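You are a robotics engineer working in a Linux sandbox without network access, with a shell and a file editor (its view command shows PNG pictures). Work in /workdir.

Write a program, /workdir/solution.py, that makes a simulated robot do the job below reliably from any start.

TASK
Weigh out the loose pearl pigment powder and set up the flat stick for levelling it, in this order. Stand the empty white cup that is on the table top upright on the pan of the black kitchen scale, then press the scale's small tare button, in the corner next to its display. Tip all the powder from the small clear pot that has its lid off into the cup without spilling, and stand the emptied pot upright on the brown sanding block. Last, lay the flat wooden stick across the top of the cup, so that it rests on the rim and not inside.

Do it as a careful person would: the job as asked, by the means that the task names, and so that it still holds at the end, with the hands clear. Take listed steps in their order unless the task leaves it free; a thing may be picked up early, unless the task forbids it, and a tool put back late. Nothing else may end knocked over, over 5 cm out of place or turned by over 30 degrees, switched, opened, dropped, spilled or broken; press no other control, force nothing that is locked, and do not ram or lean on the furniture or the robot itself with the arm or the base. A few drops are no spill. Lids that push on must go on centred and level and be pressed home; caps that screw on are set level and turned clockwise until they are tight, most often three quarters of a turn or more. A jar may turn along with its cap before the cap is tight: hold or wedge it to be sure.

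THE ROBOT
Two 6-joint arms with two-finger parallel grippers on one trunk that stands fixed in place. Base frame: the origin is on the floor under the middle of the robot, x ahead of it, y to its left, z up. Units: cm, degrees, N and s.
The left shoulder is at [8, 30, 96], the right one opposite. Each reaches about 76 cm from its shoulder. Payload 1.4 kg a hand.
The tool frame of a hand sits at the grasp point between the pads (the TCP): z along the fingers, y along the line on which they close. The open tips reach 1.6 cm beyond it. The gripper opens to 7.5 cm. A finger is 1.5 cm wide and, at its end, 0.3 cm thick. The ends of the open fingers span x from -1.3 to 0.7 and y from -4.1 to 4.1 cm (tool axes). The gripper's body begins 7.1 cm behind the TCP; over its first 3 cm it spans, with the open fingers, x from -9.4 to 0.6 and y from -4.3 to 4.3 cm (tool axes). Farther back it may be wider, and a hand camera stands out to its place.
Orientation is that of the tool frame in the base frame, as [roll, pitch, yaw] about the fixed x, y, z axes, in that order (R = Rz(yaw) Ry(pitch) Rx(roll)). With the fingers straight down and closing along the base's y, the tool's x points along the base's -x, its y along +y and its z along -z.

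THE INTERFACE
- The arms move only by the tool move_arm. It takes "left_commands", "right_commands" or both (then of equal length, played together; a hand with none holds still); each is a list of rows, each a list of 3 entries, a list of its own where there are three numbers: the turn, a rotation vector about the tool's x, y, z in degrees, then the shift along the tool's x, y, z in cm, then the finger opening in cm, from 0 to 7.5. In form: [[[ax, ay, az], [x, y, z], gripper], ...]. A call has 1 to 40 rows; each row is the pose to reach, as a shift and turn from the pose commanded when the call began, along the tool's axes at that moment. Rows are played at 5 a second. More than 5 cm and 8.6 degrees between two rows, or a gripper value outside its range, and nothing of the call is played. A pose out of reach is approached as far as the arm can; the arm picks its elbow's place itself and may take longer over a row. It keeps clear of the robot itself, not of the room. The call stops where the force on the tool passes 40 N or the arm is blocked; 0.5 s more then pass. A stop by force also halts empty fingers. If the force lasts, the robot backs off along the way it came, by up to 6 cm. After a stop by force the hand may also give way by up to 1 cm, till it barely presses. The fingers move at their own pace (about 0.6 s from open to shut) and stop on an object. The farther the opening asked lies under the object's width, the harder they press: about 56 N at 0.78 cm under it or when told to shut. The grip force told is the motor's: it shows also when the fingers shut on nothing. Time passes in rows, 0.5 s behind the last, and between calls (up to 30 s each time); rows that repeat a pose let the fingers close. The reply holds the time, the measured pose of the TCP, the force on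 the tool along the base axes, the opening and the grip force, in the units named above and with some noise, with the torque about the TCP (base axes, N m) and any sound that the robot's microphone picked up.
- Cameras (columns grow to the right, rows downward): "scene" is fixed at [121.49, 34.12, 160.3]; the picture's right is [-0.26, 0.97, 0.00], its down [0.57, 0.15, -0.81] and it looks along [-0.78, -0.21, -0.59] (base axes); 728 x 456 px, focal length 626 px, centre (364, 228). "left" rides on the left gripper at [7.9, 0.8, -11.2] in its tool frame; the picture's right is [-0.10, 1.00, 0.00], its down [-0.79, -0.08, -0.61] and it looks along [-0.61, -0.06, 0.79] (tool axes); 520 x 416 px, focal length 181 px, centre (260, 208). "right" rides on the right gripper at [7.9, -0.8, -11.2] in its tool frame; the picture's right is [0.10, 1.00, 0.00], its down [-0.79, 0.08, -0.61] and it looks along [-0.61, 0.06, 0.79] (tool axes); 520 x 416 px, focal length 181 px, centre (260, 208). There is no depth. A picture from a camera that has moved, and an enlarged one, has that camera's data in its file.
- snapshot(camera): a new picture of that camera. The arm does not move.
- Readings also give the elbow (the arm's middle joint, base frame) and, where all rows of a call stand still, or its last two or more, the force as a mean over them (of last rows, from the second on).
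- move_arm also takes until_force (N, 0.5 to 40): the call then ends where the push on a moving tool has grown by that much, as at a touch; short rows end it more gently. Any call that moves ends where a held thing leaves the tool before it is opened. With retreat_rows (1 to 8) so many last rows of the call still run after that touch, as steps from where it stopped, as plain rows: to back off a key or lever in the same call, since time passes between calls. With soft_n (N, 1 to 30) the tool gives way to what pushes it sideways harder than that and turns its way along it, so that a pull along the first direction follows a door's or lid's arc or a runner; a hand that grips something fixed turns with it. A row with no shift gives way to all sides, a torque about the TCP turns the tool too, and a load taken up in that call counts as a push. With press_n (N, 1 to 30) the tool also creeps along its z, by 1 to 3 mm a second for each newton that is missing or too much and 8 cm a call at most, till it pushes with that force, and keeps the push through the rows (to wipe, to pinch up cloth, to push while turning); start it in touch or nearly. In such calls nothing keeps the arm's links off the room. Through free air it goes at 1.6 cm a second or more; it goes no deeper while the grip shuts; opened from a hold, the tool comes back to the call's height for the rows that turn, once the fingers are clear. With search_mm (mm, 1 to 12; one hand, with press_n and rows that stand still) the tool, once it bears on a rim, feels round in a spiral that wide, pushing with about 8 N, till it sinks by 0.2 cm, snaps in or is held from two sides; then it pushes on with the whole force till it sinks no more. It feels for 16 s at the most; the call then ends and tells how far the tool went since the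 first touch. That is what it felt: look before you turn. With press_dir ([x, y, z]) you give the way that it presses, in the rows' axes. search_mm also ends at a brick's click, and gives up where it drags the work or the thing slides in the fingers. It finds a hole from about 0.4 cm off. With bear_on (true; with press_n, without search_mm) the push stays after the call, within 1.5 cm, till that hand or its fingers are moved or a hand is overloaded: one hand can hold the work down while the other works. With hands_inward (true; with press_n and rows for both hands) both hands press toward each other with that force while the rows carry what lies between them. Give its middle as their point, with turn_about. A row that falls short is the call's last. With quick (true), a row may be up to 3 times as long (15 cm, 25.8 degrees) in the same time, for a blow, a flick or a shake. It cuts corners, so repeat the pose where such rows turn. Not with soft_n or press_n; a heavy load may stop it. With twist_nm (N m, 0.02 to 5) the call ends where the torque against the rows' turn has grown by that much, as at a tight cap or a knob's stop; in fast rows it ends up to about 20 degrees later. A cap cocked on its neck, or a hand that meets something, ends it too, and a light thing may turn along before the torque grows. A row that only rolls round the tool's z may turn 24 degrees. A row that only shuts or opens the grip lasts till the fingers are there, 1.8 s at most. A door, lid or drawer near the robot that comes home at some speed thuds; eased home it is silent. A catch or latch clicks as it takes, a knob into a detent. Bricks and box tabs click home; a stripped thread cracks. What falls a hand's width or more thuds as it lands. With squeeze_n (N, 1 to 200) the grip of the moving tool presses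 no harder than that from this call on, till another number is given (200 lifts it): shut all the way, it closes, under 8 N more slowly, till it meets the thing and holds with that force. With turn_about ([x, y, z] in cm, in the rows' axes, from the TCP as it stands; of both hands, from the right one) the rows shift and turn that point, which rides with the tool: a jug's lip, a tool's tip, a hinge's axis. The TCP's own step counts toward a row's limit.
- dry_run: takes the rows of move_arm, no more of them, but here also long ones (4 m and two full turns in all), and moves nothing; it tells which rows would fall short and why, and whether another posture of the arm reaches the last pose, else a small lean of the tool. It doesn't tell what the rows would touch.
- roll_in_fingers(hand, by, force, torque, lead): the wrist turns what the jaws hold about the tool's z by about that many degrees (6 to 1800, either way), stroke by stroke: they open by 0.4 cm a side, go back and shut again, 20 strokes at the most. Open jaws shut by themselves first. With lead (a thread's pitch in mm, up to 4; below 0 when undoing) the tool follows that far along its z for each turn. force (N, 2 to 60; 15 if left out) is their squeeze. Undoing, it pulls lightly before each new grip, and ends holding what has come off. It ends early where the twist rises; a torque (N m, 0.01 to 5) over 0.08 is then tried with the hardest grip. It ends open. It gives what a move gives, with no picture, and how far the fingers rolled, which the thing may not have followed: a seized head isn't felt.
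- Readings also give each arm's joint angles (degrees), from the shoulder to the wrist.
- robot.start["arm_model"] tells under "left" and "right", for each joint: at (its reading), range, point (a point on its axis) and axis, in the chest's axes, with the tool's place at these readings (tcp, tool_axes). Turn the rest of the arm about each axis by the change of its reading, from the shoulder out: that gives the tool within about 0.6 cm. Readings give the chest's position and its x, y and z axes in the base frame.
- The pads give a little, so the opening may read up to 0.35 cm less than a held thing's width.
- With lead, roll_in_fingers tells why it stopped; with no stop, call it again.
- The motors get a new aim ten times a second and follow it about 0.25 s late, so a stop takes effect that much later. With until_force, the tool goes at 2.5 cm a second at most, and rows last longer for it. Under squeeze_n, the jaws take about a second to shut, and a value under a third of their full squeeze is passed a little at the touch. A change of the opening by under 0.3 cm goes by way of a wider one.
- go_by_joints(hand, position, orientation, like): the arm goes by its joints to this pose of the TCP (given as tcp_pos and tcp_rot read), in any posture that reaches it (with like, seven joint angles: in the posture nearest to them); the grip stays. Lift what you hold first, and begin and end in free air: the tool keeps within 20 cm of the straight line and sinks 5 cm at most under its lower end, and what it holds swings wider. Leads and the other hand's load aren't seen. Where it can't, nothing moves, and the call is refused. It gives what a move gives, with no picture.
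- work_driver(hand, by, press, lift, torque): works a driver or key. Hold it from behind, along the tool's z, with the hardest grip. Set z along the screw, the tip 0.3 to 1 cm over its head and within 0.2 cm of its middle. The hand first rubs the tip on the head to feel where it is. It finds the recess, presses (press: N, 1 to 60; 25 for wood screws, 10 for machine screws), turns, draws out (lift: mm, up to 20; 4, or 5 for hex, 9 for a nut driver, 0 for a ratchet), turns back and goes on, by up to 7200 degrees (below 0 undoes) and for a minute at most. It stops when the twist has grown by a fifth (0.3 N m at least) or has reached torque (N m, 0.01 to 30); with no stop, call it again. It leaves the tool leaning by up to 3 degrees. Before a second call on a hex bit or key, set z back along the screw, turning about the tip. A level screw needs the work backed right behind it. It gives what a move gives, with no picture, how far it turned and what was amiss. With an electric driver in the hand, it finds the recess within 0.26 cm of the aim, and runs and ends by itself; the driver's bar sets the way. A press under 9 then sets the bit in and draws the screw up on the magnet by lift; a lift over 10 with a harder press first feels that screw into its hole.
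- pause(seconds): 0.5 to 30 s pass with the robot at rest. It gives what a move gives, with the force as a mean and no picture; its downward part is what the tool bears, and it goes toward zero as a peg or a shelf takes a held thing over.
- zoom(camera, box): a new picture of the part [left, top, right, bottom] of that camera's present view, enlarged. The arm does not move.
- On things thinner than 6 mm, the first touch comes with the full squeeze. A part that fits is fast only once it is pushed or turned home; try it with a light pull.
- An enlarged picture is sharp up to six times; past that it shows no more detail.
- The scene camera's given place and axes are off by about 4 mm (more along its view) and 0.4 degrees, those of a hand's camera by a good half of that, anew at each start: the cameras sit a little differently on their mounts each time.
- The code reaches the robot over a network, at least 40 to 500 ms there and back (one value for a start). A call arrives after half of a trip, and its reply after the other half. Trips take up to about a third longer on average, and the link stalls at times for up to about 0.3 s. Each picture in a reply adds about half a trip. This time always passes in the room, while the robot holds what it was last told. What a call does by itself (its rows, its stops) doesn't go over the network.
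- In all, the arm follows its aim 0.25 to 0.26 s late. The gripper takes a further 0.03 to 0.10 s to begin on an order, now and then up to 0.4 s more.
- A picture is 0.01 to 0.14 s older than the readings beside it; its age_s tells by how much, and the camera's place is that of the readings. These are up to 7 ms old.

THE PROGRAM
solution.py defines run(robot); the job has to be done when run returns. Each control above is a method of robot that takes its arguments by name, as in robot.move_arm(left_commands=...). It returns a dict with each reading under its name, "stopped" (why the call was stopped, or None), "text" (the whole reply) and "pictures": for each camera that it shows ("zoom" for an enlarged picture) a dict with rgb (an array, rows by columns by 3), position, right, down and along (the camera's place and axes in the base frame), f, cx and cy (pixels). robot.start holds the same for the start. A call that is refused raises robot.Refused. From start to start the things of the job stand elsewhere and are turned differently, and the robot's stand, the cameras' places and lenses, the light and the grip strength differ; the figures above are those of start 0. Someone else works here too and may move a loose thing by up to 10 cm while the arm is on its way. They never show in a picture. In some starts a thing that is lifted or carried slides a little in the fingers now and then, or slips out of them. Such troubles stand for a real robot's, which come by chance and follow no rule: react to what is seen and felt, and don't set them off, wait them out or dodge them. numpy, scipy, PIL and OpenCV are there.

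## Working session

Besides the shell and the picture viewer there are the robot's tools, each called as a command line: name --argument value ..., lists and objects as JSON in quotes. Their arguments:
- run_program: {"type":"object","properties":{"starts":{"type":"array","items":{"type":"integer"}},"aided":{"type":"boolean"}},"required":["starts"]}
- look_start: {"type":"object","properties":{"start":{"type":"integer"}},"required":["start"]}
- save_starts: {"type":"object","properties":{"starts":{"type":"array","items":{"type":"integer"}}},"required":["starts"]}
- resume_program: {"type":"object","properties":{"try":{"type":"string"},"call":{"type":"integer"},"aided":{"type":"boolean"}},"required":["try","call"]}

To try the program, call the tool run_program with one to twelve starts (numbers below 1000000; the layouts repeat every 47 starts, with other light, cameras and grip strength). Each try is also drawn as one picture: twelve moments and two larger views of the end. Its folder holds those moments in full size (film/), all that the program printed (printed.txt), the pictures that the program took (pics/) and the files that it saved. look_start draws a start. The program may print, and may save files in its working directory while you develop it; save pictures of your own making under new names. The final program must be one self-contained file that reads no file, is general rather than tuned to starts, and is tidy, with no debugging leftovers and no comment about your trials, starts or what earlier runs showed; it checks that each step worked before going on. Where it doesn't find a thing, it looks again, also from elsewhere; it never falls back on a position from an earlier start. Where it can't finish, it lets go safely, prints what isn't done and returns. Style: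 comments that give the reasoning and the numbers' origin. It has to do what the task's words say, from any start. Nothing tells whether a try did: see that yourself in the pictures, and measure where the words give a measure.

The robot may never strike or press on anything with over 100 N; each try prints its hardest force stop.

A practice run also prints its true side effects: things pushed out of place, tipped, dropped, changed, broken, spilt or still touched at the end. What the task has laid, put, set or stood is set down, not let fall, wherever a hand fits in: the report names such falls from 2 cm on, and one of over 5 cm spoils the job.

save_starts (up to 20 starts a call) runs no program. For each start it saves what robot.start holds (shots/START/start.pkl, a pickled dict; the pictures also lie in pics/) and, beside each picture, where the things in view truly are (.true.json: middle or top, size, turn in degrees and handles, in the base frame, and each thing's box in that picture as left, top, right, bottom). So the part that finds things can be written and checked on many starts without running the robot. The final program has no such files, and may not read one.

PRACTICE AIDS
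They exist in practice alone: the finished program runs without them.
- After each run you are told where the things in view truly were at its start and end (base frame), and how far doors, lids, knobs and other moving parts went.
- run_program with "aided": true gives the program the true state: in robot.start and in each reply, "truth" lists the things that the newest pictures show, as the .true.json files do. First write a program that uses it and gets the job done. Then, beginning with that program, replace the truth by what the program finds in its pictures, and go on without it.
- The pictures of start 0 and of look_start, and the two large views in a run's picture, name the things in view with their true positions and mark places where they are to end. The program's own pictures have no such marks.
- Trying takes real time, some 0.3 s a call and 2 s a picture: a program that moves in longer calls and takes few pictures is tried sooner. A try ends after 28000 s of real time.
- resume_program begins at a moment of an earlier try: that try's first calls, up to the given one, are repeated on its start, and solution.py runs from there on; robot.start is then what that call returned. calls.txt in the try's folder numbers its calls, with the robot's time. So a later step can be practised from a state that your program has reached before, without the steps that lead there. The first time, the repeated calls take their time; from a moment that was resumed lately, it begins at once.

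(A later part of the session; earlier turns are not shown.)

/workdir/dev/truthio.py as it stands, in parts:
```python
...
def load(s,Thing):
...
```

View /workdir/dev/m0.png

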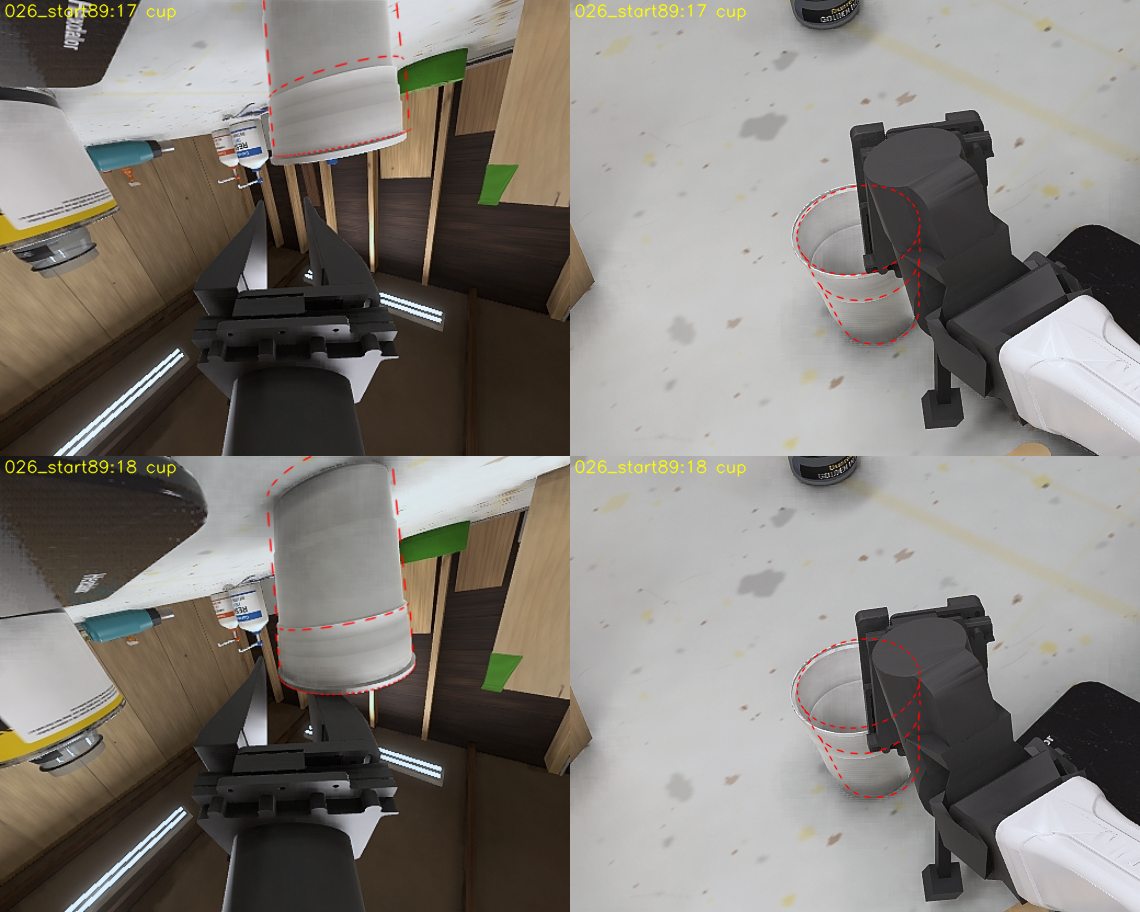

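```bash
cd /workdir && cat dev/load.py; for f in t13 t14 t15 t16 t18 study4; do echo "--- $f"; head -12 dev/$f.py | cut -c1-200; done; cat dev/parts/25_view.py
```

```text
import glob,pickle,json,sys,time
sys.path.insert(0,'/workdir/dev')
from mont import mont
def note(*a): pass
for f in sorted(glob.glob('/workdir/dev/parts/*.py')):
    if '90_' not in f: exec(compile(open(f).read(),f,'exec'))
np.set_printoptions(linewidth=220, suppress=True, precision=2)
KIND={'mixing cup':'cup','pearl pigment pot':'pot','gloss paint tin':'tin','sanding block':'block','stir stick':'stick','kitchen scale':'scale','lid':'lid'}
def probe(d):
    pics,q=pickle.load(open(d+'/views.pkl','rb')); P=[p for _,p,_ in pics]
    return mosaic([P[0],P[2],P[1],P[3]]),P[4:]
def u8(c): return np.ascontiguousarray(np.uint8((c*220).clip(0,255))[...,::-1])
def truth(s):
    T={}
    for c in ['scene']:
        for t in json.load(open(f'/workdir/shots/{s}/pics/000_{c}.true.json'))['things']:
            k=KIND.get(t['name'])
            if k and k not in('tin','lid'): T[k]=(np.array(t['centre'][:2]+t['foot_top_z'][:1]),0. if k=='scale' else t['yaw'])
    f=T['scale'][0]
    T['tinL']=(f+[-3,25,0],0); T['tinR']=(f+[4,-17,0],0); T['lid']=(f+[-9,-17,0],0)
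    return T
def draw(im,v,t,col=(0,0,255)):
    e,pp=looks(t.kind,((v.eye-t.foot)@t.frame[:3,:3])[None]); e=e.reshape(-1,2,3)
    for a,b in v.project(apply(t.frame,e.reshape(-1,3)))[0].reshape(-1,2,2):
        m=a+(b-a)*.25; n=a+(b-a)*.75
        if abs(m).max()<5000: cv2.line(im,tuple((m*16).astype(int).tolist()),tuple((n*16).astype(int).tolist()),col,1,cv2.LINE_AA,4)
    return im
def world(s):
    T=truth(s); st=pickle.load(open(f'/workdir/shots/{s}/start.pkl','rb'))
    class R: start=st
    return [Arm(R,x) for x in('left','right')],{n:Thing(n[:3] if n.startswith('tin') else n,pose(about(2,y),f)) for n,(f,y) in T.items()}
--- t13
exec(open('/workdir/dev/load.py').read())
rng=np.random.default_rng(0); mode=sys.argv[1]
for n in range(14):
    s=int(rng.choice([k for k in range(47) if k!=39])); arms,W=world(s); W['cup']=Thing('cup',pose(place=W['scale'].at(PAN)))
    name='pot'; O=[t for k,t in W.items() if k!=name]; a,b={'stand':(W['tinR'],W['cup']),'lie':(W['tinR'],W['block'])}[mode]
    for _ in range(500):
        p=a.foot+(b.foot-a.foot)*rng.uniform(.2,1)+rng.normal(size=3)*(1.5 if mode=='stand' else 4); p[2]=90
        if W['scale'].distance(p+UP)<0: p[2]=91.8
        yaw=rng.uniform(-180,180)
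        t=Thing(name,pose(about(2,yaw)@about(1,90),p+2.8*UP) if mode=='lie' else pose(about(2,yaw),p))
        if min(o.distance(apply(t.frame,t.solid())+.25*UP).min() for o in O)>0.1: break
    print(s,W['scale'].foot,t.foot-W['scale'].foot,round(yaw))
--- t14
exec(open('/workdir/dev/dl.py').read().split("if __name__")[0])
ims=[];lab=[]
L=[('019_start2',36),('019_start7',36),('019_start8',36),('019_start0',28),('019_start8',37),('019_start0',29),('019_start7',37),('019_start8',38)]
for r,n in L:
    what,name,views,args,things,tr=dumped(r,n); c=tr['pot'][0]; O=[t for k,t in things.items() if k!='pot']; t0=time.time()
    w=(np.array([55,0,90.]),75) if len(views)==1 else (c,12)
    A=search('pot',*w,views,O,33); B=search('pot',*w,views,O,33,True)
    print(r,n,tr['pot'][0],'stand',[(t.foot,round(t.score,2)) for t in A[:1]],'lie',[((t.foot+t.top)/2,round(bearing(t.frame[:3,2])),round(t.score,2)) for t in B[:3]],'%.0fs'%(time.time()-t0))
    v=views[0]; im=np.ascontiguousarray(v.rgb[...,::-1]).copy(); draw(im,v,B[0])
    p,dep=v.project(c); h=8*v.lens[0,0]/dep; M=np.array([[2*h/250,0,p[0]-h],[0,2*h/250,p[1]-h]])
    ims.append(cv2.warpAffine(im,M,(250,250),flags=cv2.WARP_INVERSE_MAP|cv2.INTER_CUBIC)); lab.append(r[4:]+':%d'%n)
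mont(ims,4,'/workdir/dev/m0.png',lab)
--- t15
exec(open('/workdir/dev/dl.py').read().split("if __name__")[0])
rows=[]
for f in sorted(glob.glob('/workdir/runs/01[89]_*/look*.pkl')):
    r=f.split('/')[-2]; n=int(f[-7:-4])
    what,name,views,args,things,tr=dumped(r,n)
    if what!='seek' or len(views)!=2 or len(args)!=3: continue
    old=Thing(name.split()[0],args[2])
    if old.lies or name not in tr or np.linalg.norm((old.foot+old.top)/2-tr[name][0])>2: continue
    doubt=[0,0,1.5*(old.kind not in ROUND),.3,.3]
    near=refine(old.kind,old.frame,views,doubt+[0]); base=views[0].frame; out=[]
    for dz in (-.75,-.5,-.25,0,.25,.5,.75):
        views[0].frame=shifted(base,dz*UP); out.append(refine(old.kind,old.frame,views,doubt+[0]).score)
--- t16
exec(open('/workdir/dev/dl.py').read().split("if __name__")[0])
what,name,views,args,things,tr=dumped('019_start7',36); c=tr['pot'][0]; print(things['block'].foot,tr['block'],things['block'].yaw)
F=[shifted(pose(about(2,y))@pose(about(1,95),(-2.2,0,2.8)),(c[0]+dx,c[1]+dy,90)) for y in range(-180,180,5) for dx in np.arange(-1.5,1.6,.2) for dy in np.arange(-1.5,1.6,.2)]
F=np.array(F); ims=[]
for co in (.1,.25):
    s,sh=likeness('pot',F,views,co); k=s.argmax(); t=Thing('pot',F[k]); print(co,s[k],sh[k],(t.foot+t.top)/2,bearing(t.frame[:3,2]),np.sort(s)[::-1][[1,5,20,100]])
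    v=views[0]; im=np.ascontiguousarray(v.rgb[...,::-1]).copy(); draw(im,v,t)
    p,dep=v.project(c); h=5*v.lens[0,0]/dep; M=np.array([[2*h/400,0,p[0]-h],[0,2*h/400,p[1]-h]])
    ims.append(cv2.warpAffine(im,M,(400,400),flags=cv2.WARP_INVERSE_MAP|cv2.INTER_CUBIC))
mont(ims,2,'/workdir/dev/m0.png',['a','b'])
--- t18
exec(open('/workdir/dev/load.py').read())
rng=np.random.default_rng(0)
for n in range(16):
    s=int(rng.choice([k for k in range(47) if k!=39])); arms,W=world(s); W['cup']=Thing('cup',pose(place=W['scale'].at(PAN)))
    a,b=W['tinL'],W['cup']; O=[t for k,t in W.items() if k!='stick']
    for _ in range(500):
        p=a.foot+(b.foot-a.foot)*rng.uniform(.2,1)+rng.normal(size=3)*4; p[2]=90
        if W['scale'].distance(p+UP)<0: p[2]=91.8
        t=Thing('stick',pose(about(2,W['stick'].yaw+rng.normal()*25),p))
        if min(o.distance(apply(t.frame,t.solid())+.25*UP).min() for o in O)>0.1: break
    along,pitch=grid(np.arange(-8,8.1,1),np.arange(-30,71,10)).T
    axes=pointing(0*pitch,pitch); low=np.where(pitch[:,None]>=0,np.array([0.7,0,1.6]),np.array([-1.3,0,1.6]))
--- study4
exec(open('/workdir/dev/load.py').read())
last=[None]
def note(*a): last[0]=a
for s in [x for x in range(47) if x!=39][int(sys.argv[1])::int(sys.argv[2])]:
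    arms,T=world(s); out='%2d'%s; t0=time.time()
    O=lambda n:[t for k,t in T.items() if k!=n]
    def move(n,use,spot):
        g=Grip(use)
        try: arm,th,way=plan_take(arms,T[n],g,O(n),lambda a,t,w:plan_put(a,t,w,g.opening,spot,O(n))[0])
        except Trouble: return ' | %s FAIL'%use
        c,carry,put=plan_put(arm,th,way,g.opening,spot,O(n)); T[n]=Thing(n,put[0]@np.linalg.inv(way[0]))
        return ' | %s %s %.0f p%.0f up%.1f'%(use,arm.side[0],last[0][1],np.degrees(np.arccos(-way[0][2,2])),(carry[-1]-th.frame@way[0])[2,3])


# ---------------------------------------------------------------------------------------------------- pictures

NOTHING = 1e3  # the depth of a pixel that nothing hides


class View:
    """A picture with the best known pose of its camera (x right, y down, z along).

    `correct` turns the camera's pose as given into that pose; `holder` is the arm that carries the camera.
    """

    def __init__(self, picture, correct, arms, holder=None):
        self.arm, self.shape = holder, picture["rgb"].shape[:2]
        axes = np.transpose([picture[k] for k in ("right", "down", "along")])
        self.given = pose(Rotation.from_matrix(axes).as_matrix(), picture["position"])
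        self.frame = correct(self.given)
        f, cx, cy = picture["f"], picture["cx"] - 0.5, picture["cy"] - 0.5  # OpenCV counts from a pixel's middle
        self.lens = np.array([[f, 0, cx], [0, f, cy], [0, 0, 1]])
        # Exposure and colour cast vary. The palest part of a picture is the white bench, so that is set to 1.
        rgb = np.float32(picture["rgb"])
        sample = rgb[::4, ::4].reshape(-1, 3)
        palest = sample[sample[:, 2] >= np.percentile(sample[:, 2], 85)]
        self.colour = rgb / np.median(palest, axis=0).clip(20)
        self.rgb = np.uint8((200 * self.colour).clip(0, 255))
        self.depth = self.arms_depth = self.depth_of(np.concatenate([arm.body() for arm in arms]))
        self.maps = {}

    @property
    def eye(self):
        return self.frame[:3, 3]

    @property
    def hidden(self):
        return self.depth < NOTHING

    def project(self, points, frame=None):
        """(Pixels, depths); points behind the camera land far outside the picture."""
        frame = self.frame if frame is None else frame
        p = (points - frame[:3, 3]) @ (frame[:3, :3] @ self.lens.T)
        depth = np.maximum(p[..., 2], 0.5)
        return np.where(p[..., 2:] > 0.5, p[..., :2] / depth[..., None], -1e4), depth

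    def rays(self, pixels):
        pixels = np.concatenate([pixels, np.ones(np.shape(pixels)[:-1] + (1,))], -1)
        return pixels @ (self.frame[:3, :3] @ np.linalg.inv(self.lens)).T

    def on_bench(self, pixels):
        rays = self.rays(pixels)
        return self.eye + rays * ((BENCH - self.eye[2]) / rays[..., 2:])

    def depth_of(self, balls):
        """For each pixel, the depth from which on these balls (x, y, z, radius) hide things."""
        pixels, depths = self.project(balls[:, :3])
        out = np.full(self.shape, NOTHING, np.float32)
        for k in np.argsort(-depths):
            if depths[k] > balls[k, 3] + 0.5 and abs(pixels[k]).max() < 5e3:
                size = int(self.lens[0, 0] * balls[k, 3] / depths[k])
                # 0.8 cm deeper than it is, so that a ball does not hide what merely touches it.
                cv2.circle(out, pixels[k].astype(int).tolist(), size, depths[k] + 0.8, -1)
        return out

    def cover(self, things):
        """Mark what the arms and these things hide. Balls of 0.7 cm close the gaps in a grid of 1 cm."""
        points = np.concatenate([np.zeros((0, 3))] + [apply(thing.frame, thing.solid()) for thing in things])
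        self.depth = np.minimum(self.arms_depth, self.depth_of(np.c_[points, np.full(len(points), 0.7)]))

    def sees(self, points):
        """The pixels of these points, and whether they are in the picture and not hidden."""
        pixels, depth = self.project(points)
        pixels = np.float32(pixels)
        return pixels, cv2.remap(self.depth, pixels, None, cv2.INTER_NEAREST) > depth

    def edges(self, blur):
        """Edge directions as vectors at twice their angle, so that light and dark sides count alike.

        A white cup on a white bench has faint edges, so all that stand out from the grain get about the length
        1. Shadows and shading are told from edges by being just as steep in a much softer copy.
        """
        if blur not in self.maps:
            sigma = max(0.7, blur / 4)
            smooth = [cv2.GaussianBlur(np.sqrt(self.colour), (0, 0), s) for s in (sigma, 3 * sigma + 1)]
            square, soft = (((cv2.Sobel(s, -1, 0, 1) - 1j * cv2.Sobel(s, -1, 1, 0)) ** 2).sum(2) for s in smooth)
            power = abs(square)
            sharp = (power - 1.5 * abs(soft)).clip(0)
            grain = 3 * np.percentile(power[::3, ::3], 35) + 0.002
            crest = cv2.dilate(sharp, np.ones((3, 3)))
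            unit = square / (power + 1e-9) * sharp / (0.7 * sharp + 0.3 * crest + grain)
            field = cv2.GaussianBlur(np.float32(np.dstack([unit.real, unit.imag])), (0, 0), blur) * blur ** 0.7
            self.maps[blur] = field / np.linalg.norm(field, axis=2, keepdims=True).clip(1)
        return self.maps[blur]

    def paint(self, name, per_cm):
        """How far, from 0 to 1, each pixel is "dark", "pale", "warm" (wood, cork, yellow) or on a dark "line".

        The bench has lightness 1 and warmth 0. Each limit is a ramp, so that glare or shade costs only a little.
        """
        size = 2 * int(0.3 * per_cm + 1) + 1 if name == "line" else 0  # twice the width of the pot's black ring
        if (name, size) not in self.maps:
            red, _, blue = np.moveaxis(cv2.GaussianBlur(self.colour, (0, 0), 0.55), 2, 0) + 0.02
            warmth, light = 1 - blue / red, np.maximum(red, blue)
            if name == "line":
                around = cv2.morphologyEx(light, cv2.MORPH_CLOSE, np.ones((size, size)))
                ramps = [(0.95 - light / around) / 0.25, (0.6 - light) / 0.15]
            else:
                ramps = {"dark": [(0.55 - light) / 0.2, (0.45 - warmth) / 0.15],
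                         "pale": [(light - 0.25) / 0.15, (0.22 - abs(warmth)) / 0.08],
                         "warm": [(light - 0.25) / 0.1, (warmth - 0.1) / 0.1]}[name]
            self.maps[name, size] = np.float32(np.prod(np.clip(ramps, 0, 1), axis=0))
        return self.maps[name, size]


def mosaic(tiles):
    """One picture of the four quarter zooms, by rows. Each has its own exposure, evened out at the seams."""
    def joined(a, b):
        return np.hstack([a, b * np.median((a[:, -1] + 1.0) / (b[:, 0] + 1.0))])

    rows = [joined(a["rgb"], b["rgb"]).swapaxes(0, 1) for a, b in (tiles[:2], tiles[2:])]
    return dict(tiles[0], rgb=joined(*rows).swapaxes(0, 1))
```

```bash
cd /workdir && cat dev/parts/35_things.py; for d in runs/025_start*; do echo $d; grep "^cal" $d/log.txt | sed -n '10,11p' | tail -1; done
```

```text
# ------------------------------------------------------------------------------------------------------ things

# Half length, half width and height. A thing's own frame sits in the middle of its foot, x along its length.
# The two paint tins carry the pot and the stick; the lid is the pot's and is only to be avoided.
SIZES = {"cup": (4.4, 4.4, 9.5), "pot": (2.8, 2.8, 4.4), "tin": (5.4, 5.4, 11.8), "lid": (2.75, 2.75, 1.1),
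         "block": (5.5, 3.1, 3.0), "stick": (10.0, 1.25, 0.2), "scale": (11.0, 8.5, 1.8)}
ROUND = ("cup", "pot", "tin", "lid")
TAPER = {"cup": 0.155}  # cm of radius per cm of height
LYING = 95  # tilt of a fallen pot: its neck is narrower than its foot, so the mouth dips
PAN, BUTTON, DISPLAY = (1.8, 0, 1.8), (-8.6, -5.5, 2.1), (-8.5, 0, 1.8)  # in the scale's frame
RESTS_ON = {"cup": ("scale",), "pot": ("tin", "block", "scale"), "stick": ("tin", "cup", "scale", "block")}

# Scores of `likeness`. A thing in plain sight gets 0.3 to 0.5, and wrong places get 0 or less. The clear pot
# shows little but its black ring and the glossy scale mirrors the lamps, so less is asked of these two.
ENOUGH = {"cup": 0.22, "pot": 0.03, "tin": 0.2, "lid": 0.25, "block": 0.25, "stick": 0.22, "scale": 0.17}
SURE = 0.2  # asked of any thing at an unexpected place, when only one camera has seen it there
RAISED = 0.12  # one camera cannot tell "on a tin" from "on the bench behind it"; this favours the former


class Thing:
    def __init__(self, kind, frame, score=1.0):
        self.kind, self.frame, self.score = kind, frame, score
        self.size = SIZES[kind]

    def at(self, point):
        return apply(self.frame, [point])[0]

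    @property
    def foot(self):
        return self.frame[:3, 3]

    @property
    def top(self):
        return self.at(self.size[2] * UP)

    @property
    def yaw(self):
        return bearing(self.frame[:3, 0])

    @property
    def lies(self):
        return self.frame[2, 2] < 0.5

    def turned_like(self, other):
        """The same thing with its axes, as far as its symmetry allows, along those of another."""
        by = bearing(other.frame[:3, 0] @ self.frame[:3, :3])
        by = by if self.kind in ROUND else 180 * round(by / 180)
        return Thing(self.kind, self.frame @ pose(about(2, by)), self.score)

    def shift_from(self, other):
        """How far its ends lie from another's."""
        return max(np.linalg.norm(self.at((x, 0, 0)) - other.at((x, 0, 0))) for x in (-self.size[0], self.size[0]))

    def distance(self, points):
        """From these points to its surface; below 0 inside."""
        local = (points - self.foot) @ self.frame[:3, :3]
        length, width, height = self.size
        if self.kind in ROUND:
            taper = TAPER.get(self.kind, 0) * np.clip(height - local[..., 2], 0, height)
            side = np.hypot(local[..., 0], local[..., 1]) - length + taper
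        else:
            x, y = abs(local[..., 0]) - length, abs(local[..., 1]) - width
            side = np.hypot(x.clip(0), y.clip(0)) + np.maximum(x, y).clip(max=0)
        rise = abs(local[..., 2] - height / 2) - height / 2
        return np.hypot(side.clip(0), rise.clip(0)) + np.maximum(side, rise).clip(max=0)

    def solid(self, step=1.0):
        """Points all through the thing, about `step` apart, in its own frame."""
        length, width, height = self.size
        spans = (-length, length), (-width, width), (0, height)
        points = grid(*[np.linspace(a, b, int((b - a) / step) + 2) for a, b in spans])
        return points[self.distance(apply(self.frame, points)) < 0.2 * step]


def strokes(points):
    """The pieces (..., n, 2, 3) of a line through the points."""
    return np.stack([points[..., :-1, :], points[..., 1:, :]], -2)


def rounded(length, width, corner, z, n, centre=(0, 0)):
    """A rectangle with round corners, as n strokes of one length."""
    outward = heading(np.arange(2.5, 360, 5))
    points = corner * outward + np.sign(outward) * (length - corner, width - corner, 0) + (*centre, z)
    points = np.vstack([points, points[:1]])
    way = np.r_[0, np.linalg.norm(np.diff(points, axis=0), axis=1).cumsum()]
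    return strokes(np.transpose([np.interp(np.linspace(0, way[-1], n + 1), way, c) for c in points.T]))


def looks(kind, eyes):
    """What a thing shows to cameras at these places of its frame: its edges, and (colour, share, points).

    A share over 0 asks for that colour at the points, one under 0 for its absence. The figures are the radii
    and heights of the things' rims, steps and markings, and the numbers of strokes to draw them with.
    """
    length, width, height = SIZES[kind]
    taper = TAPER.get(kind, 0)
    facing, away, above = bearing(eyes)[:, None], np.hypot(eyes[:, :1], eyes[:, 1:2]), eyes[:, 2:]

    def wall(radius, z, across, whole=False):
        """Points of a round wall; `across` runs from -1 to 1 between its two outlines, or all round."""
        half = np.degrees(np.arccos(np.clip((radius + taper * (above - z)) / away, -0.9, 0.9)))
        angle = facing + across * np.where(whole, 180, half)
        return np.asarray(radius)[..., None] * heading(angle) + np.asarray(z)[..., None] * UP

    def ring(radius, z, n, whole=False):
        return strokes(wall(radius, z, np.linspace(-1, 1, n + 1), whole))

    def end(radius, z, n):
        """The outline of a round end: its far half if the end faces the camera, else its near half."""
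        far = (above - z) * (z - height / 2) > 0
        return strokes(radius * heading(facing + 180 * far + np.linspace(-80, 80, n + 1)) + z * UP)

    def sides(low, high, n):
        radius, z = np.linspace(low, high, n + 1).T
        return np.concatenate([strokes(wall(radius, z, side)) for side in (-1, 1)], 1)

    def circle(radius, z, n):
        return rounded(radius, radius, radius, z, n)[:, 0]

    def border(by, z, n):
        return rounded(length + by, width + by, width / 2, z, n)[:, 0]

    if kind == "cup":  # white, with a rolled rim and a step in its wall
        across, z = grid(np.linspace(-0.7, 0.7, 5), [2, 4, 6, 8.5]).T
        edges = [ring(4.28, 9.42, 36, above > 9.42), ring(3.8, 6.15, 10), ring(2.85, 0.1, 8),
                 sides((2.9, 0.4), (3.65, 5.8), 5), sides((3.85, 6.4), (4.15, 9.1), 3)]
        paints = [("pale", 0.4, wall(2.8 + taper * z, z, across)),
                  ("pale", 0.3, wall(3.6, 9.0, np.linspace(-1, 1, 16), above > 9.0))]
    elif kind == "pot":  # clear, with a black ring below its neck whose far half shows from 13 degrees above
        whole = above > 3.22 + 0.23 * away
        edges = [ring(2.65, 3.22, 28, whole), end(2.45, 4.4, 12), end(2.6, 0.12, 12),
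                 sides((2.78, 0.7), (2.78, 2.4), 3)]
        band = wall(2.65, 3.22, np.linspace(-1, 1, 30), whole)
        paints = [("dark", 0.4, band), ("line", 0.4, band)]
    elif kind == "tin":  # with a yellow band round the top of its label
        edges = [ring(5.3, height, 28, above > height), ring(5.35, 0.2, 14), sides((5.3, 1), (5.3, 11), 7)]
        paints = [("warm", 0.5, wall(5.3, 10.5, np.linspace(-0.8, 0.8, 12))),
                  ("warm", -0.5, wall(5.3, 5, np.linspace(-0.8, 0.8, 6)))]
    elif kind == "lid":
        edges = [ring(2.7, height, 20, True), ring(2.75, 0, 10)]
        paints = [("dark", 0.5, circle(1.8, height, 8)), ("dark", -0.5, circle(4, 0.5, 12))]
    elif kind == "block":  # its top, and the lower edges of the sides that face the camera
        top = rounded(length, width, 0.3, height, 36)
        outward = np.cross(top[:, 1] - top[:, 0], UP)
        near = (eyes @ outward.T > (top[:, 0] * outward).sum(1))[..., None, None]
        edges = [np.broadcast_to(top, (len(eyes),) + top.shape), top - near * (height - 0.15) * UP]
        paints = [("warm", 0.7, grid(np.linspace(-4.8, 4.8, 5), [-2.4, 0, 2.4], [height])),
                  ("warm", -0.7, border(3.0, 1.5, 16))]
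    elif kind == "stick":
        edges = [rounded(length, width, width, 0.1, 60)]
        paints = [("warm", 0.7, grid(np.linspace(-9.2, 9.2, 9), [-0.6, 0.6], [0.1])),
                  ("warm", -0.4, border(0.9, 0.1, 20))]
    else:  # the scale's black top, its pale display and its button
        edges = [rounded(length, width, 2.0, height, 48), rounded(1.22, 3.02, 0.01, height, 24, DISPLAY[:2]),
                 rounded(0.85, 0.85, 0.85, 2.05, 10, BUTTON[:2])]
        paints = [("dark", 0.6, grid(np.linspace(-10, 10, 5), np.linspace(-7.5, 7.5, 4), [height])),
                  ("dark", -0.6, border(2.5, 0.9, 20)), ("pale", 0.2, DISPLAY + grid([0], [-2.4, 2.4], [0]))]
    return np.concatenate(edges, -3), paints


def likeness(kind, frames, views, coarse=0.1, colours=True):
    """(How well the views show such a thing at each pose, how many whole outlines' worth of it is in sight).

    The score is the mean agreement of its strokes with the pictures' edges, less the shares of the colours
    that are wrong. `coarse` is the misfit, in cm, that still counts as agreement.
    """
    sums, counts = 0, 0
    for view in views:
        eyes = ((view.eye - frames[:, :3, 3])[:, None] @ frames[:, :3, :3])[:, 0]
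        distance = np.linalg.norm(eyes, axis=1)
        per_cm = view.lens[0, 0] / np.median(distance)
        edges, paints = looks(kind, eyes)
        ends = apply(frames, edges.reshape(edges.shape[:-3] + (-1, 3)))
        pixels, seen = view.sees((ends[:, 0::2] + ends[:, 1::2]) / 2)
        along = view.project(ends)[0] @ (1, 1j)
        along = (along[:, 1::2] - along[:, 0::2]) ** 2
        blur = 2.0 ** np.clip(round(np.log2(coarse * per_cm)), 0, 3)
        field = cv2.remap(view.edges(blur), pixels, None, cv2.INTER_LINEAR)
        terms = [((field[..., 0] * along.real + field[..., 1] * along.imag) / (abs(along) + 1e-9), seen)]
        for name, share, points in paints if colours else []:
            pixels, seen = view.sees(apply(frames, points))
            paint = cv2.remap(view.paint(name, per_cm), pixels, None, cv2.INTER_LINEAR)
            terms.append((share * (paint - (share > 0)), seen))
        # A flat top tells nothing from under 9 degrees above it, and counts in full from 17 degrees on.
        weight = 1.0 if kind in ROUND else np.clip((eyes[:, 2] - SIZES[kind][2]) / distance / 0.15 - 1, 0, 1)
        sums = sums + weight * np.array([(value * seen).mean(1) for value, seen in terms])
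        counts = counts + weight * np.array([seen.mean(1) for _, seen in terms])
    # A scrap of outline fits anywhere, so the score fades where less than half of one is in sight.
    score = (sums / np.maximum(counts, 0.05)).sum(0) * np.minimum(1, counts[0] / 0.5)
    return score - 0.3 * np.clip(1 - counts[0] / 0.25, 0, 1), counts[0]


def refine(kind, frame, views, spread):
    """The best pose near this one; `spread` is the doubt about its turn and place, along the base's axes.

    Each round scatters poses about the best eighth of the round before, and looks more sharply as they close in.
    """
    random, mean, sigma = np.random.default_rng(0), np.zeros(6), np.ones(6)
    spread = np.array(spread, float)
    reach = spread * np.r_[[np.radians(max(SIZES[kind]))] * 3, 1, 1, 1]

    def moved(by):
        return pose(turn(by[..., :3]) @ frame[:3, :3], frame[:3, 3] + by[..., 3:])

    for _ in range(9):
        samples = (mean + sigma * random.normal(size=(40 * np.count_nonzero(spread), 6))) * (spread > 0)
        scores = likeness(kind, moved(samples * spread), views, 0.5 * (sigma * reach).max())[0]
        best = samples[np.argsort(0.003 * (samples ** 2).sum(1) - scores)[:len(samples) // 8]]
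        mean, sigma = best.mean(0), 0.25 * sigma + 0.75 * best.std(0)
    return Thing(kind, moved(mean * spread), likeness(kind, moved(mean * spread)[None], views)[0][0])


def free_places(kind, feet, others, lying):
    """Of these places on the bench, those with room for such a thing, raised to what it would rest on."""
    for other in sorted(others, key=lambda thing: thing.top[2]):
        outside = other.distance(feet * (1, 1, 0) + (other.top[2] - 0.05) * UP)
        if other.kind in RESTS_ON.get(kind, ()) and not (lying and other.kind == "tin"):
            feet[outside < 0, 2] = other.top[2]
        if other.kind != "stick" and kind not in RESTS_ON.get(other.kind, ()):
            apart = (feet[:, 2] >= other.top[2]) | (feet[:, 2] + SIZES[kind][2] < other.foot[2])
            feet = feet[apart | (outside > SIZES[kind][1] - 1)]
    return feet


def search(kind, centre, radius, views, others, front, lying=False):
    """The likeliest pose of a thing within `radius` of a place; None if there is no room for it."""
    # Steps of place and turn that move an outline by less than the width of its finest part, and the turns to
    # try: up to a right angle either way, as the scale's display faces the robot and the rest are symmetric.
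    step, turn_step, span = {"scale": (1.2, 8, 88), "block": (1.0, 15, 90), "stick": (0.7, 4, 90),
                             "pot": (0.42, 15, 180) if lying else (0.3, 0, 0)}.get(kind, (0.5, 0, 0))
    feet = grid(*[np.arange(-radius, radius + step, step)] * 2, [0])
    feet = feet[np.linalg.norm(feet, axis=1) <= radius] + (*centre[:2], BENCH)
    feet = free_places(kind, feet[(feet[:, 0] > front) & (feet[:, 0] < FAR)], others, lying)
    if kind == "stick":  # it has many turns to try, so leave out the places that do not look like wood
        sights = [(view.paint("warm", 1), *view.sees(feet[None])) for view in views]
        warm = [seen & (cv2.remap(paint, pixels, None, cv2.INTER_LINEAR) > 0.1) for paint, pixels, seen in sights]
        feet = feet[(np.any(warm, 0) | ~np.any([seen for _, _, seen in sights], 0) & (radius < 20))[0]]
    if not len(feet):
        return None
    stances = pose(about(2, np.arange(-span, span + 1, turn_step or 1)))
    if lying:
        stances = stances @ pose(about(1, LYING), (-SIZES[kind][2] / 2, 0, SIZES[kind][0]))
    batches = np.array_split(feet, len(feet) * len(stances) // 1500 + 1)
    scores = np.concatenate([likeness(kind, shifted(stances, part[:, None]).reshape(-1, 4, 4), views, 0.35 * step)[0]
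                             for part in batches]).reshape(len(feet), -1)
    frames, favour = shifted(stances[scores.argmax(1)], feet), RAISED * (feet[:, 2] > BENCH + 8)
    scores, found = scores.max(1) + favour, []
    for _ in range(6):  # the best of the coarse scores need not be the best of the sharp ones
        k = scores.argmax()
        found.append((refine(kind, frames[k], views, [0, 0, turn_step / 2, step / 2, step / 2, 0]), favour[k]))
        apart = (feet - feet[k]) @ frames[k, :3, :3] / (SIZES[kind][0] / SIZES[kind][1], 1, 1)
        scores[np.linalg.norm(apart, axis=1) < 3 * step] = -np.inf
    return max(found, key=lambda pair: pair[0].score + pair[1])[0]


def search_held(kind, expected, tool, views):
    """The likeliest pose of a held thing, which may have slid along the pads and swivelled between them."""
    # The cup and the stick are pinched at one end and can hang askew; the pot is held across its middle.
    turn_step, spread = {"cup": (4, [3, 3, 0, 0.4, 0.4, 0.4]), "pot": (7.5, [1.5, 1.5, 0, 0.2, 0.2, 0.2]),
                         "stick": (2, [1, 1, 2, 0.5, 0.5, 0.1])}[kind]
    near = refine(kind, expected, views, spread)
    along = np.arange(-3.5, 3.6, 0.5)  # any farther, and it would be out of the pads
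    slides = grid(along, [0], along, np.arange(-32, 33, turn_step))
    frames = tool @ pose(about(1, slides[:, 3]), slides[:, :3]) @ np.linalg.inv(tool) @ expected
    between = Thing(kind, np.eye(4)).distance(apply(np.linalg.inv(frames) @ tool, [(0, 0, 0)])[:, 0]) < 1.0
    scores, shown = likeness(kind, frames, views, 0.3)
    scores = scores * np.sqrt(shown) - 0.02 * np.linalg.norm(slides[:, :3], axis=1) - 0.003 * abs(slides[:, 3])
    best = np.argsort(np.where(between, -scores, np.inf))[:3]
    far = max((refine(kind, frames[k], views, spread) for k in best), key=lambda thing: thing.score)
    # A slide must fit clearly better; all the more for the pot, whose ring the black fingers can mimic.
    return far if far.score > near.score + (0.25 if kind == "pot" else 0.08) else near
runs/025_start75
cal [34, 40, 33, 36, 29, 33, 49, 31, 34, 37, 33, 27, 35, 38] [2.4  2.32 2.5  3.26 3.3  2.77 1.44 2.89 2.55 4.   2.49 2.37 1.18 1.13]
runs/025_start76
cal [36, 47, 37, 46, 46, 46, 68, 25, 40, 50, 63, 27, 13, 40, 10] [1.14 1.89 3.28 1.82 3.14 1.95 1.8  2.31 2.02 1.79 2.65 1.87 2.63 1.58 2.79]
runs/025_start77
cal [35, 30, 19, 25, 51, 40, 31, 28, 48, 26, 40, 18, 32, 31, 39] [1.72 1.31 2.01 1.34 2.04 1.35 1.46 2.92 1.9  1.57 2.26 1.77 1.77 1.55 1.85]
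runs/025_start78
cal [32, 38, 35, 18, 44, 40, 27, 22, 15, 31, 46, 16, 28, 30, 21] [2.13 2.58 1.73 2.51 3.75 2.25 1.13 2.29 1.91 0.94 2.83 1.17 4.59 1.44 2.92]
runs/025_start79
runs/025_start83
cal [29, 31, 24, 16, 44, 27, 21, 20, 27, 16, 30, 12, 15, 11, 14] [1.69 1.76 1.13 2.28 4.77 1.73 1.29 2.31 1.9  2.71 1.98 2.74 1.8  1.91 2.64]
runs/025_start87
cal [36, 38, 39, 39, 47, 46, 60, 38, 39, 56, 70, 29, 23, 55, 11] [1.56 2.04 2.78 2.52 3.78 1.9  1.62 3.86 1.93 2.28 1.57 1.91 2.3  2.01 1.48]
runs/025_start89
runs/025_start90
cal [50, 62, 48, 63, 58, 67, 77, 44, 61, 66, 80, 33, 56, 46, 28] [1.12 1.54 1.97 1.87 2.82 2.01 1.16 1.31 2.46 1.51 1.32 2.54 2.76 2.56 1.48]
```

save_starts --starts '[75,76,77,78,79,83,87,89,90]'

```text
shots/75: start.pkl, pics/000_scene.true.json, pics/000_right.true.json, pics/000_left.true.json
shots/76: start.pkl, pics/000_scene.true.json, pics/000_right.true.json, pics/000_left.true.json
shots/77: start.pkl, pics/000_scene.true.json, pics/000_right.true.json, pics/000_left.true.json
shots/78: start.pkl, pics/000_scene.true.json, pics/000_right.true.json, pics/000_left.true.json
shots/79: start.pkl, pics/000_scene.true.json, pics/000_right.true.json, pics/000_left.true.json
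shots/83: start.pkl, pics/000_scene.true.json, pics/000_right.true.json, pics/000_left.true.json
shots/87: start.pkl, pics/000_scene.true.json, pics/000_right.true.json, pics/000_left.true.json
shots/89: start.pkl, pics/000_scene.true.json, pics/000_right.true.json, pics/000_left.true.json
shots/90: start.pkl, pics/000_scene.true.json, pics/000_right.true.json, pics/000_left.true.json
```

```bash
cd /workdir && ls runs | tr '\n' ' ' | cut -c1-3000; ls shots | tr '\n' ' '; python3 -c "
import json;d=json.load(open('shots/0/pics/000_scene.true.json'));print(d.keys());print(d['things'][0])"; cat runs/026_start89/pics/004_zoom.json | tr -d ' \n'
```

```text
004_start0 005_start0 006_start2 007_start0 007_start8 008_start7 009_start1 009_start14 009_start21 009_start23 009_start27 009_start33 009_start35 009_start37 009_start46 009_start5 010_start1 010_start14 010_start33 010_start5 011_start1 011_start14 011_start33 011_start5 012_start1 012_start14 012_start33 012_start5 013_start14 014_start5 015_start5 016_start5 017_start10 017_start12 017_start14 017_start19 017_start22 017_start24 017_start3 017_start33 017_start41 017_start46 017_start8 017_start9 018_start10 018_start11 018_start14 018_start24 018_start3 018_start4 018_start41 018_start6 019_start0 019_start1 019_start12 019_start19 019_start2 019_start6 019_start7 019_start8 020_start10 021_start10 022_start10 023_start1 023_start10 023_start60 023_start64 023_start7 023_start8 023_start81 023_start85 024_start15 024_start16 024_start18 024_start2 024_start20 024_start25 024_start26 024_start7 024_start8 025_start75 025_start76 025_start77 025_start78 025_start79 025_start83 025_start87 025_start89 025_start90 026_start89 
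0 1 10 11 12 13 14 15 16 17 18 19 2 20 21 22 23 24 25 26 27 28 29 3 30 31 32 33 34 35 36 37 38 4 40 41 42 43 44 45 46 47 48 49 5 50 51 52 53 54 55 56 57 58 6 7 75 76 77 78 79 8 83 87 89 9 90 dict_keys(['time_s', 'things'])
{'name': 'mixing cup', 'centre': [69.5, 27.2, 94.7], 'size': [8.8, 8.6, 9.5], 'yaw': -133.0, 'tilt': 0, 'foot_top_z': [90.0, 99.5], 'box': [385, 353, 455, 444]}
{"position":[-0.23,67.14,196.87],"right":[-0.8344,-0.5511,0.0],"down":[-0.4214,0.6381,-0.6444],"along":[0.3552,-0.5377,-0.7647],"f":1252.8,"cx":728.0,"cy":456.0,"age_s":0.074}
```

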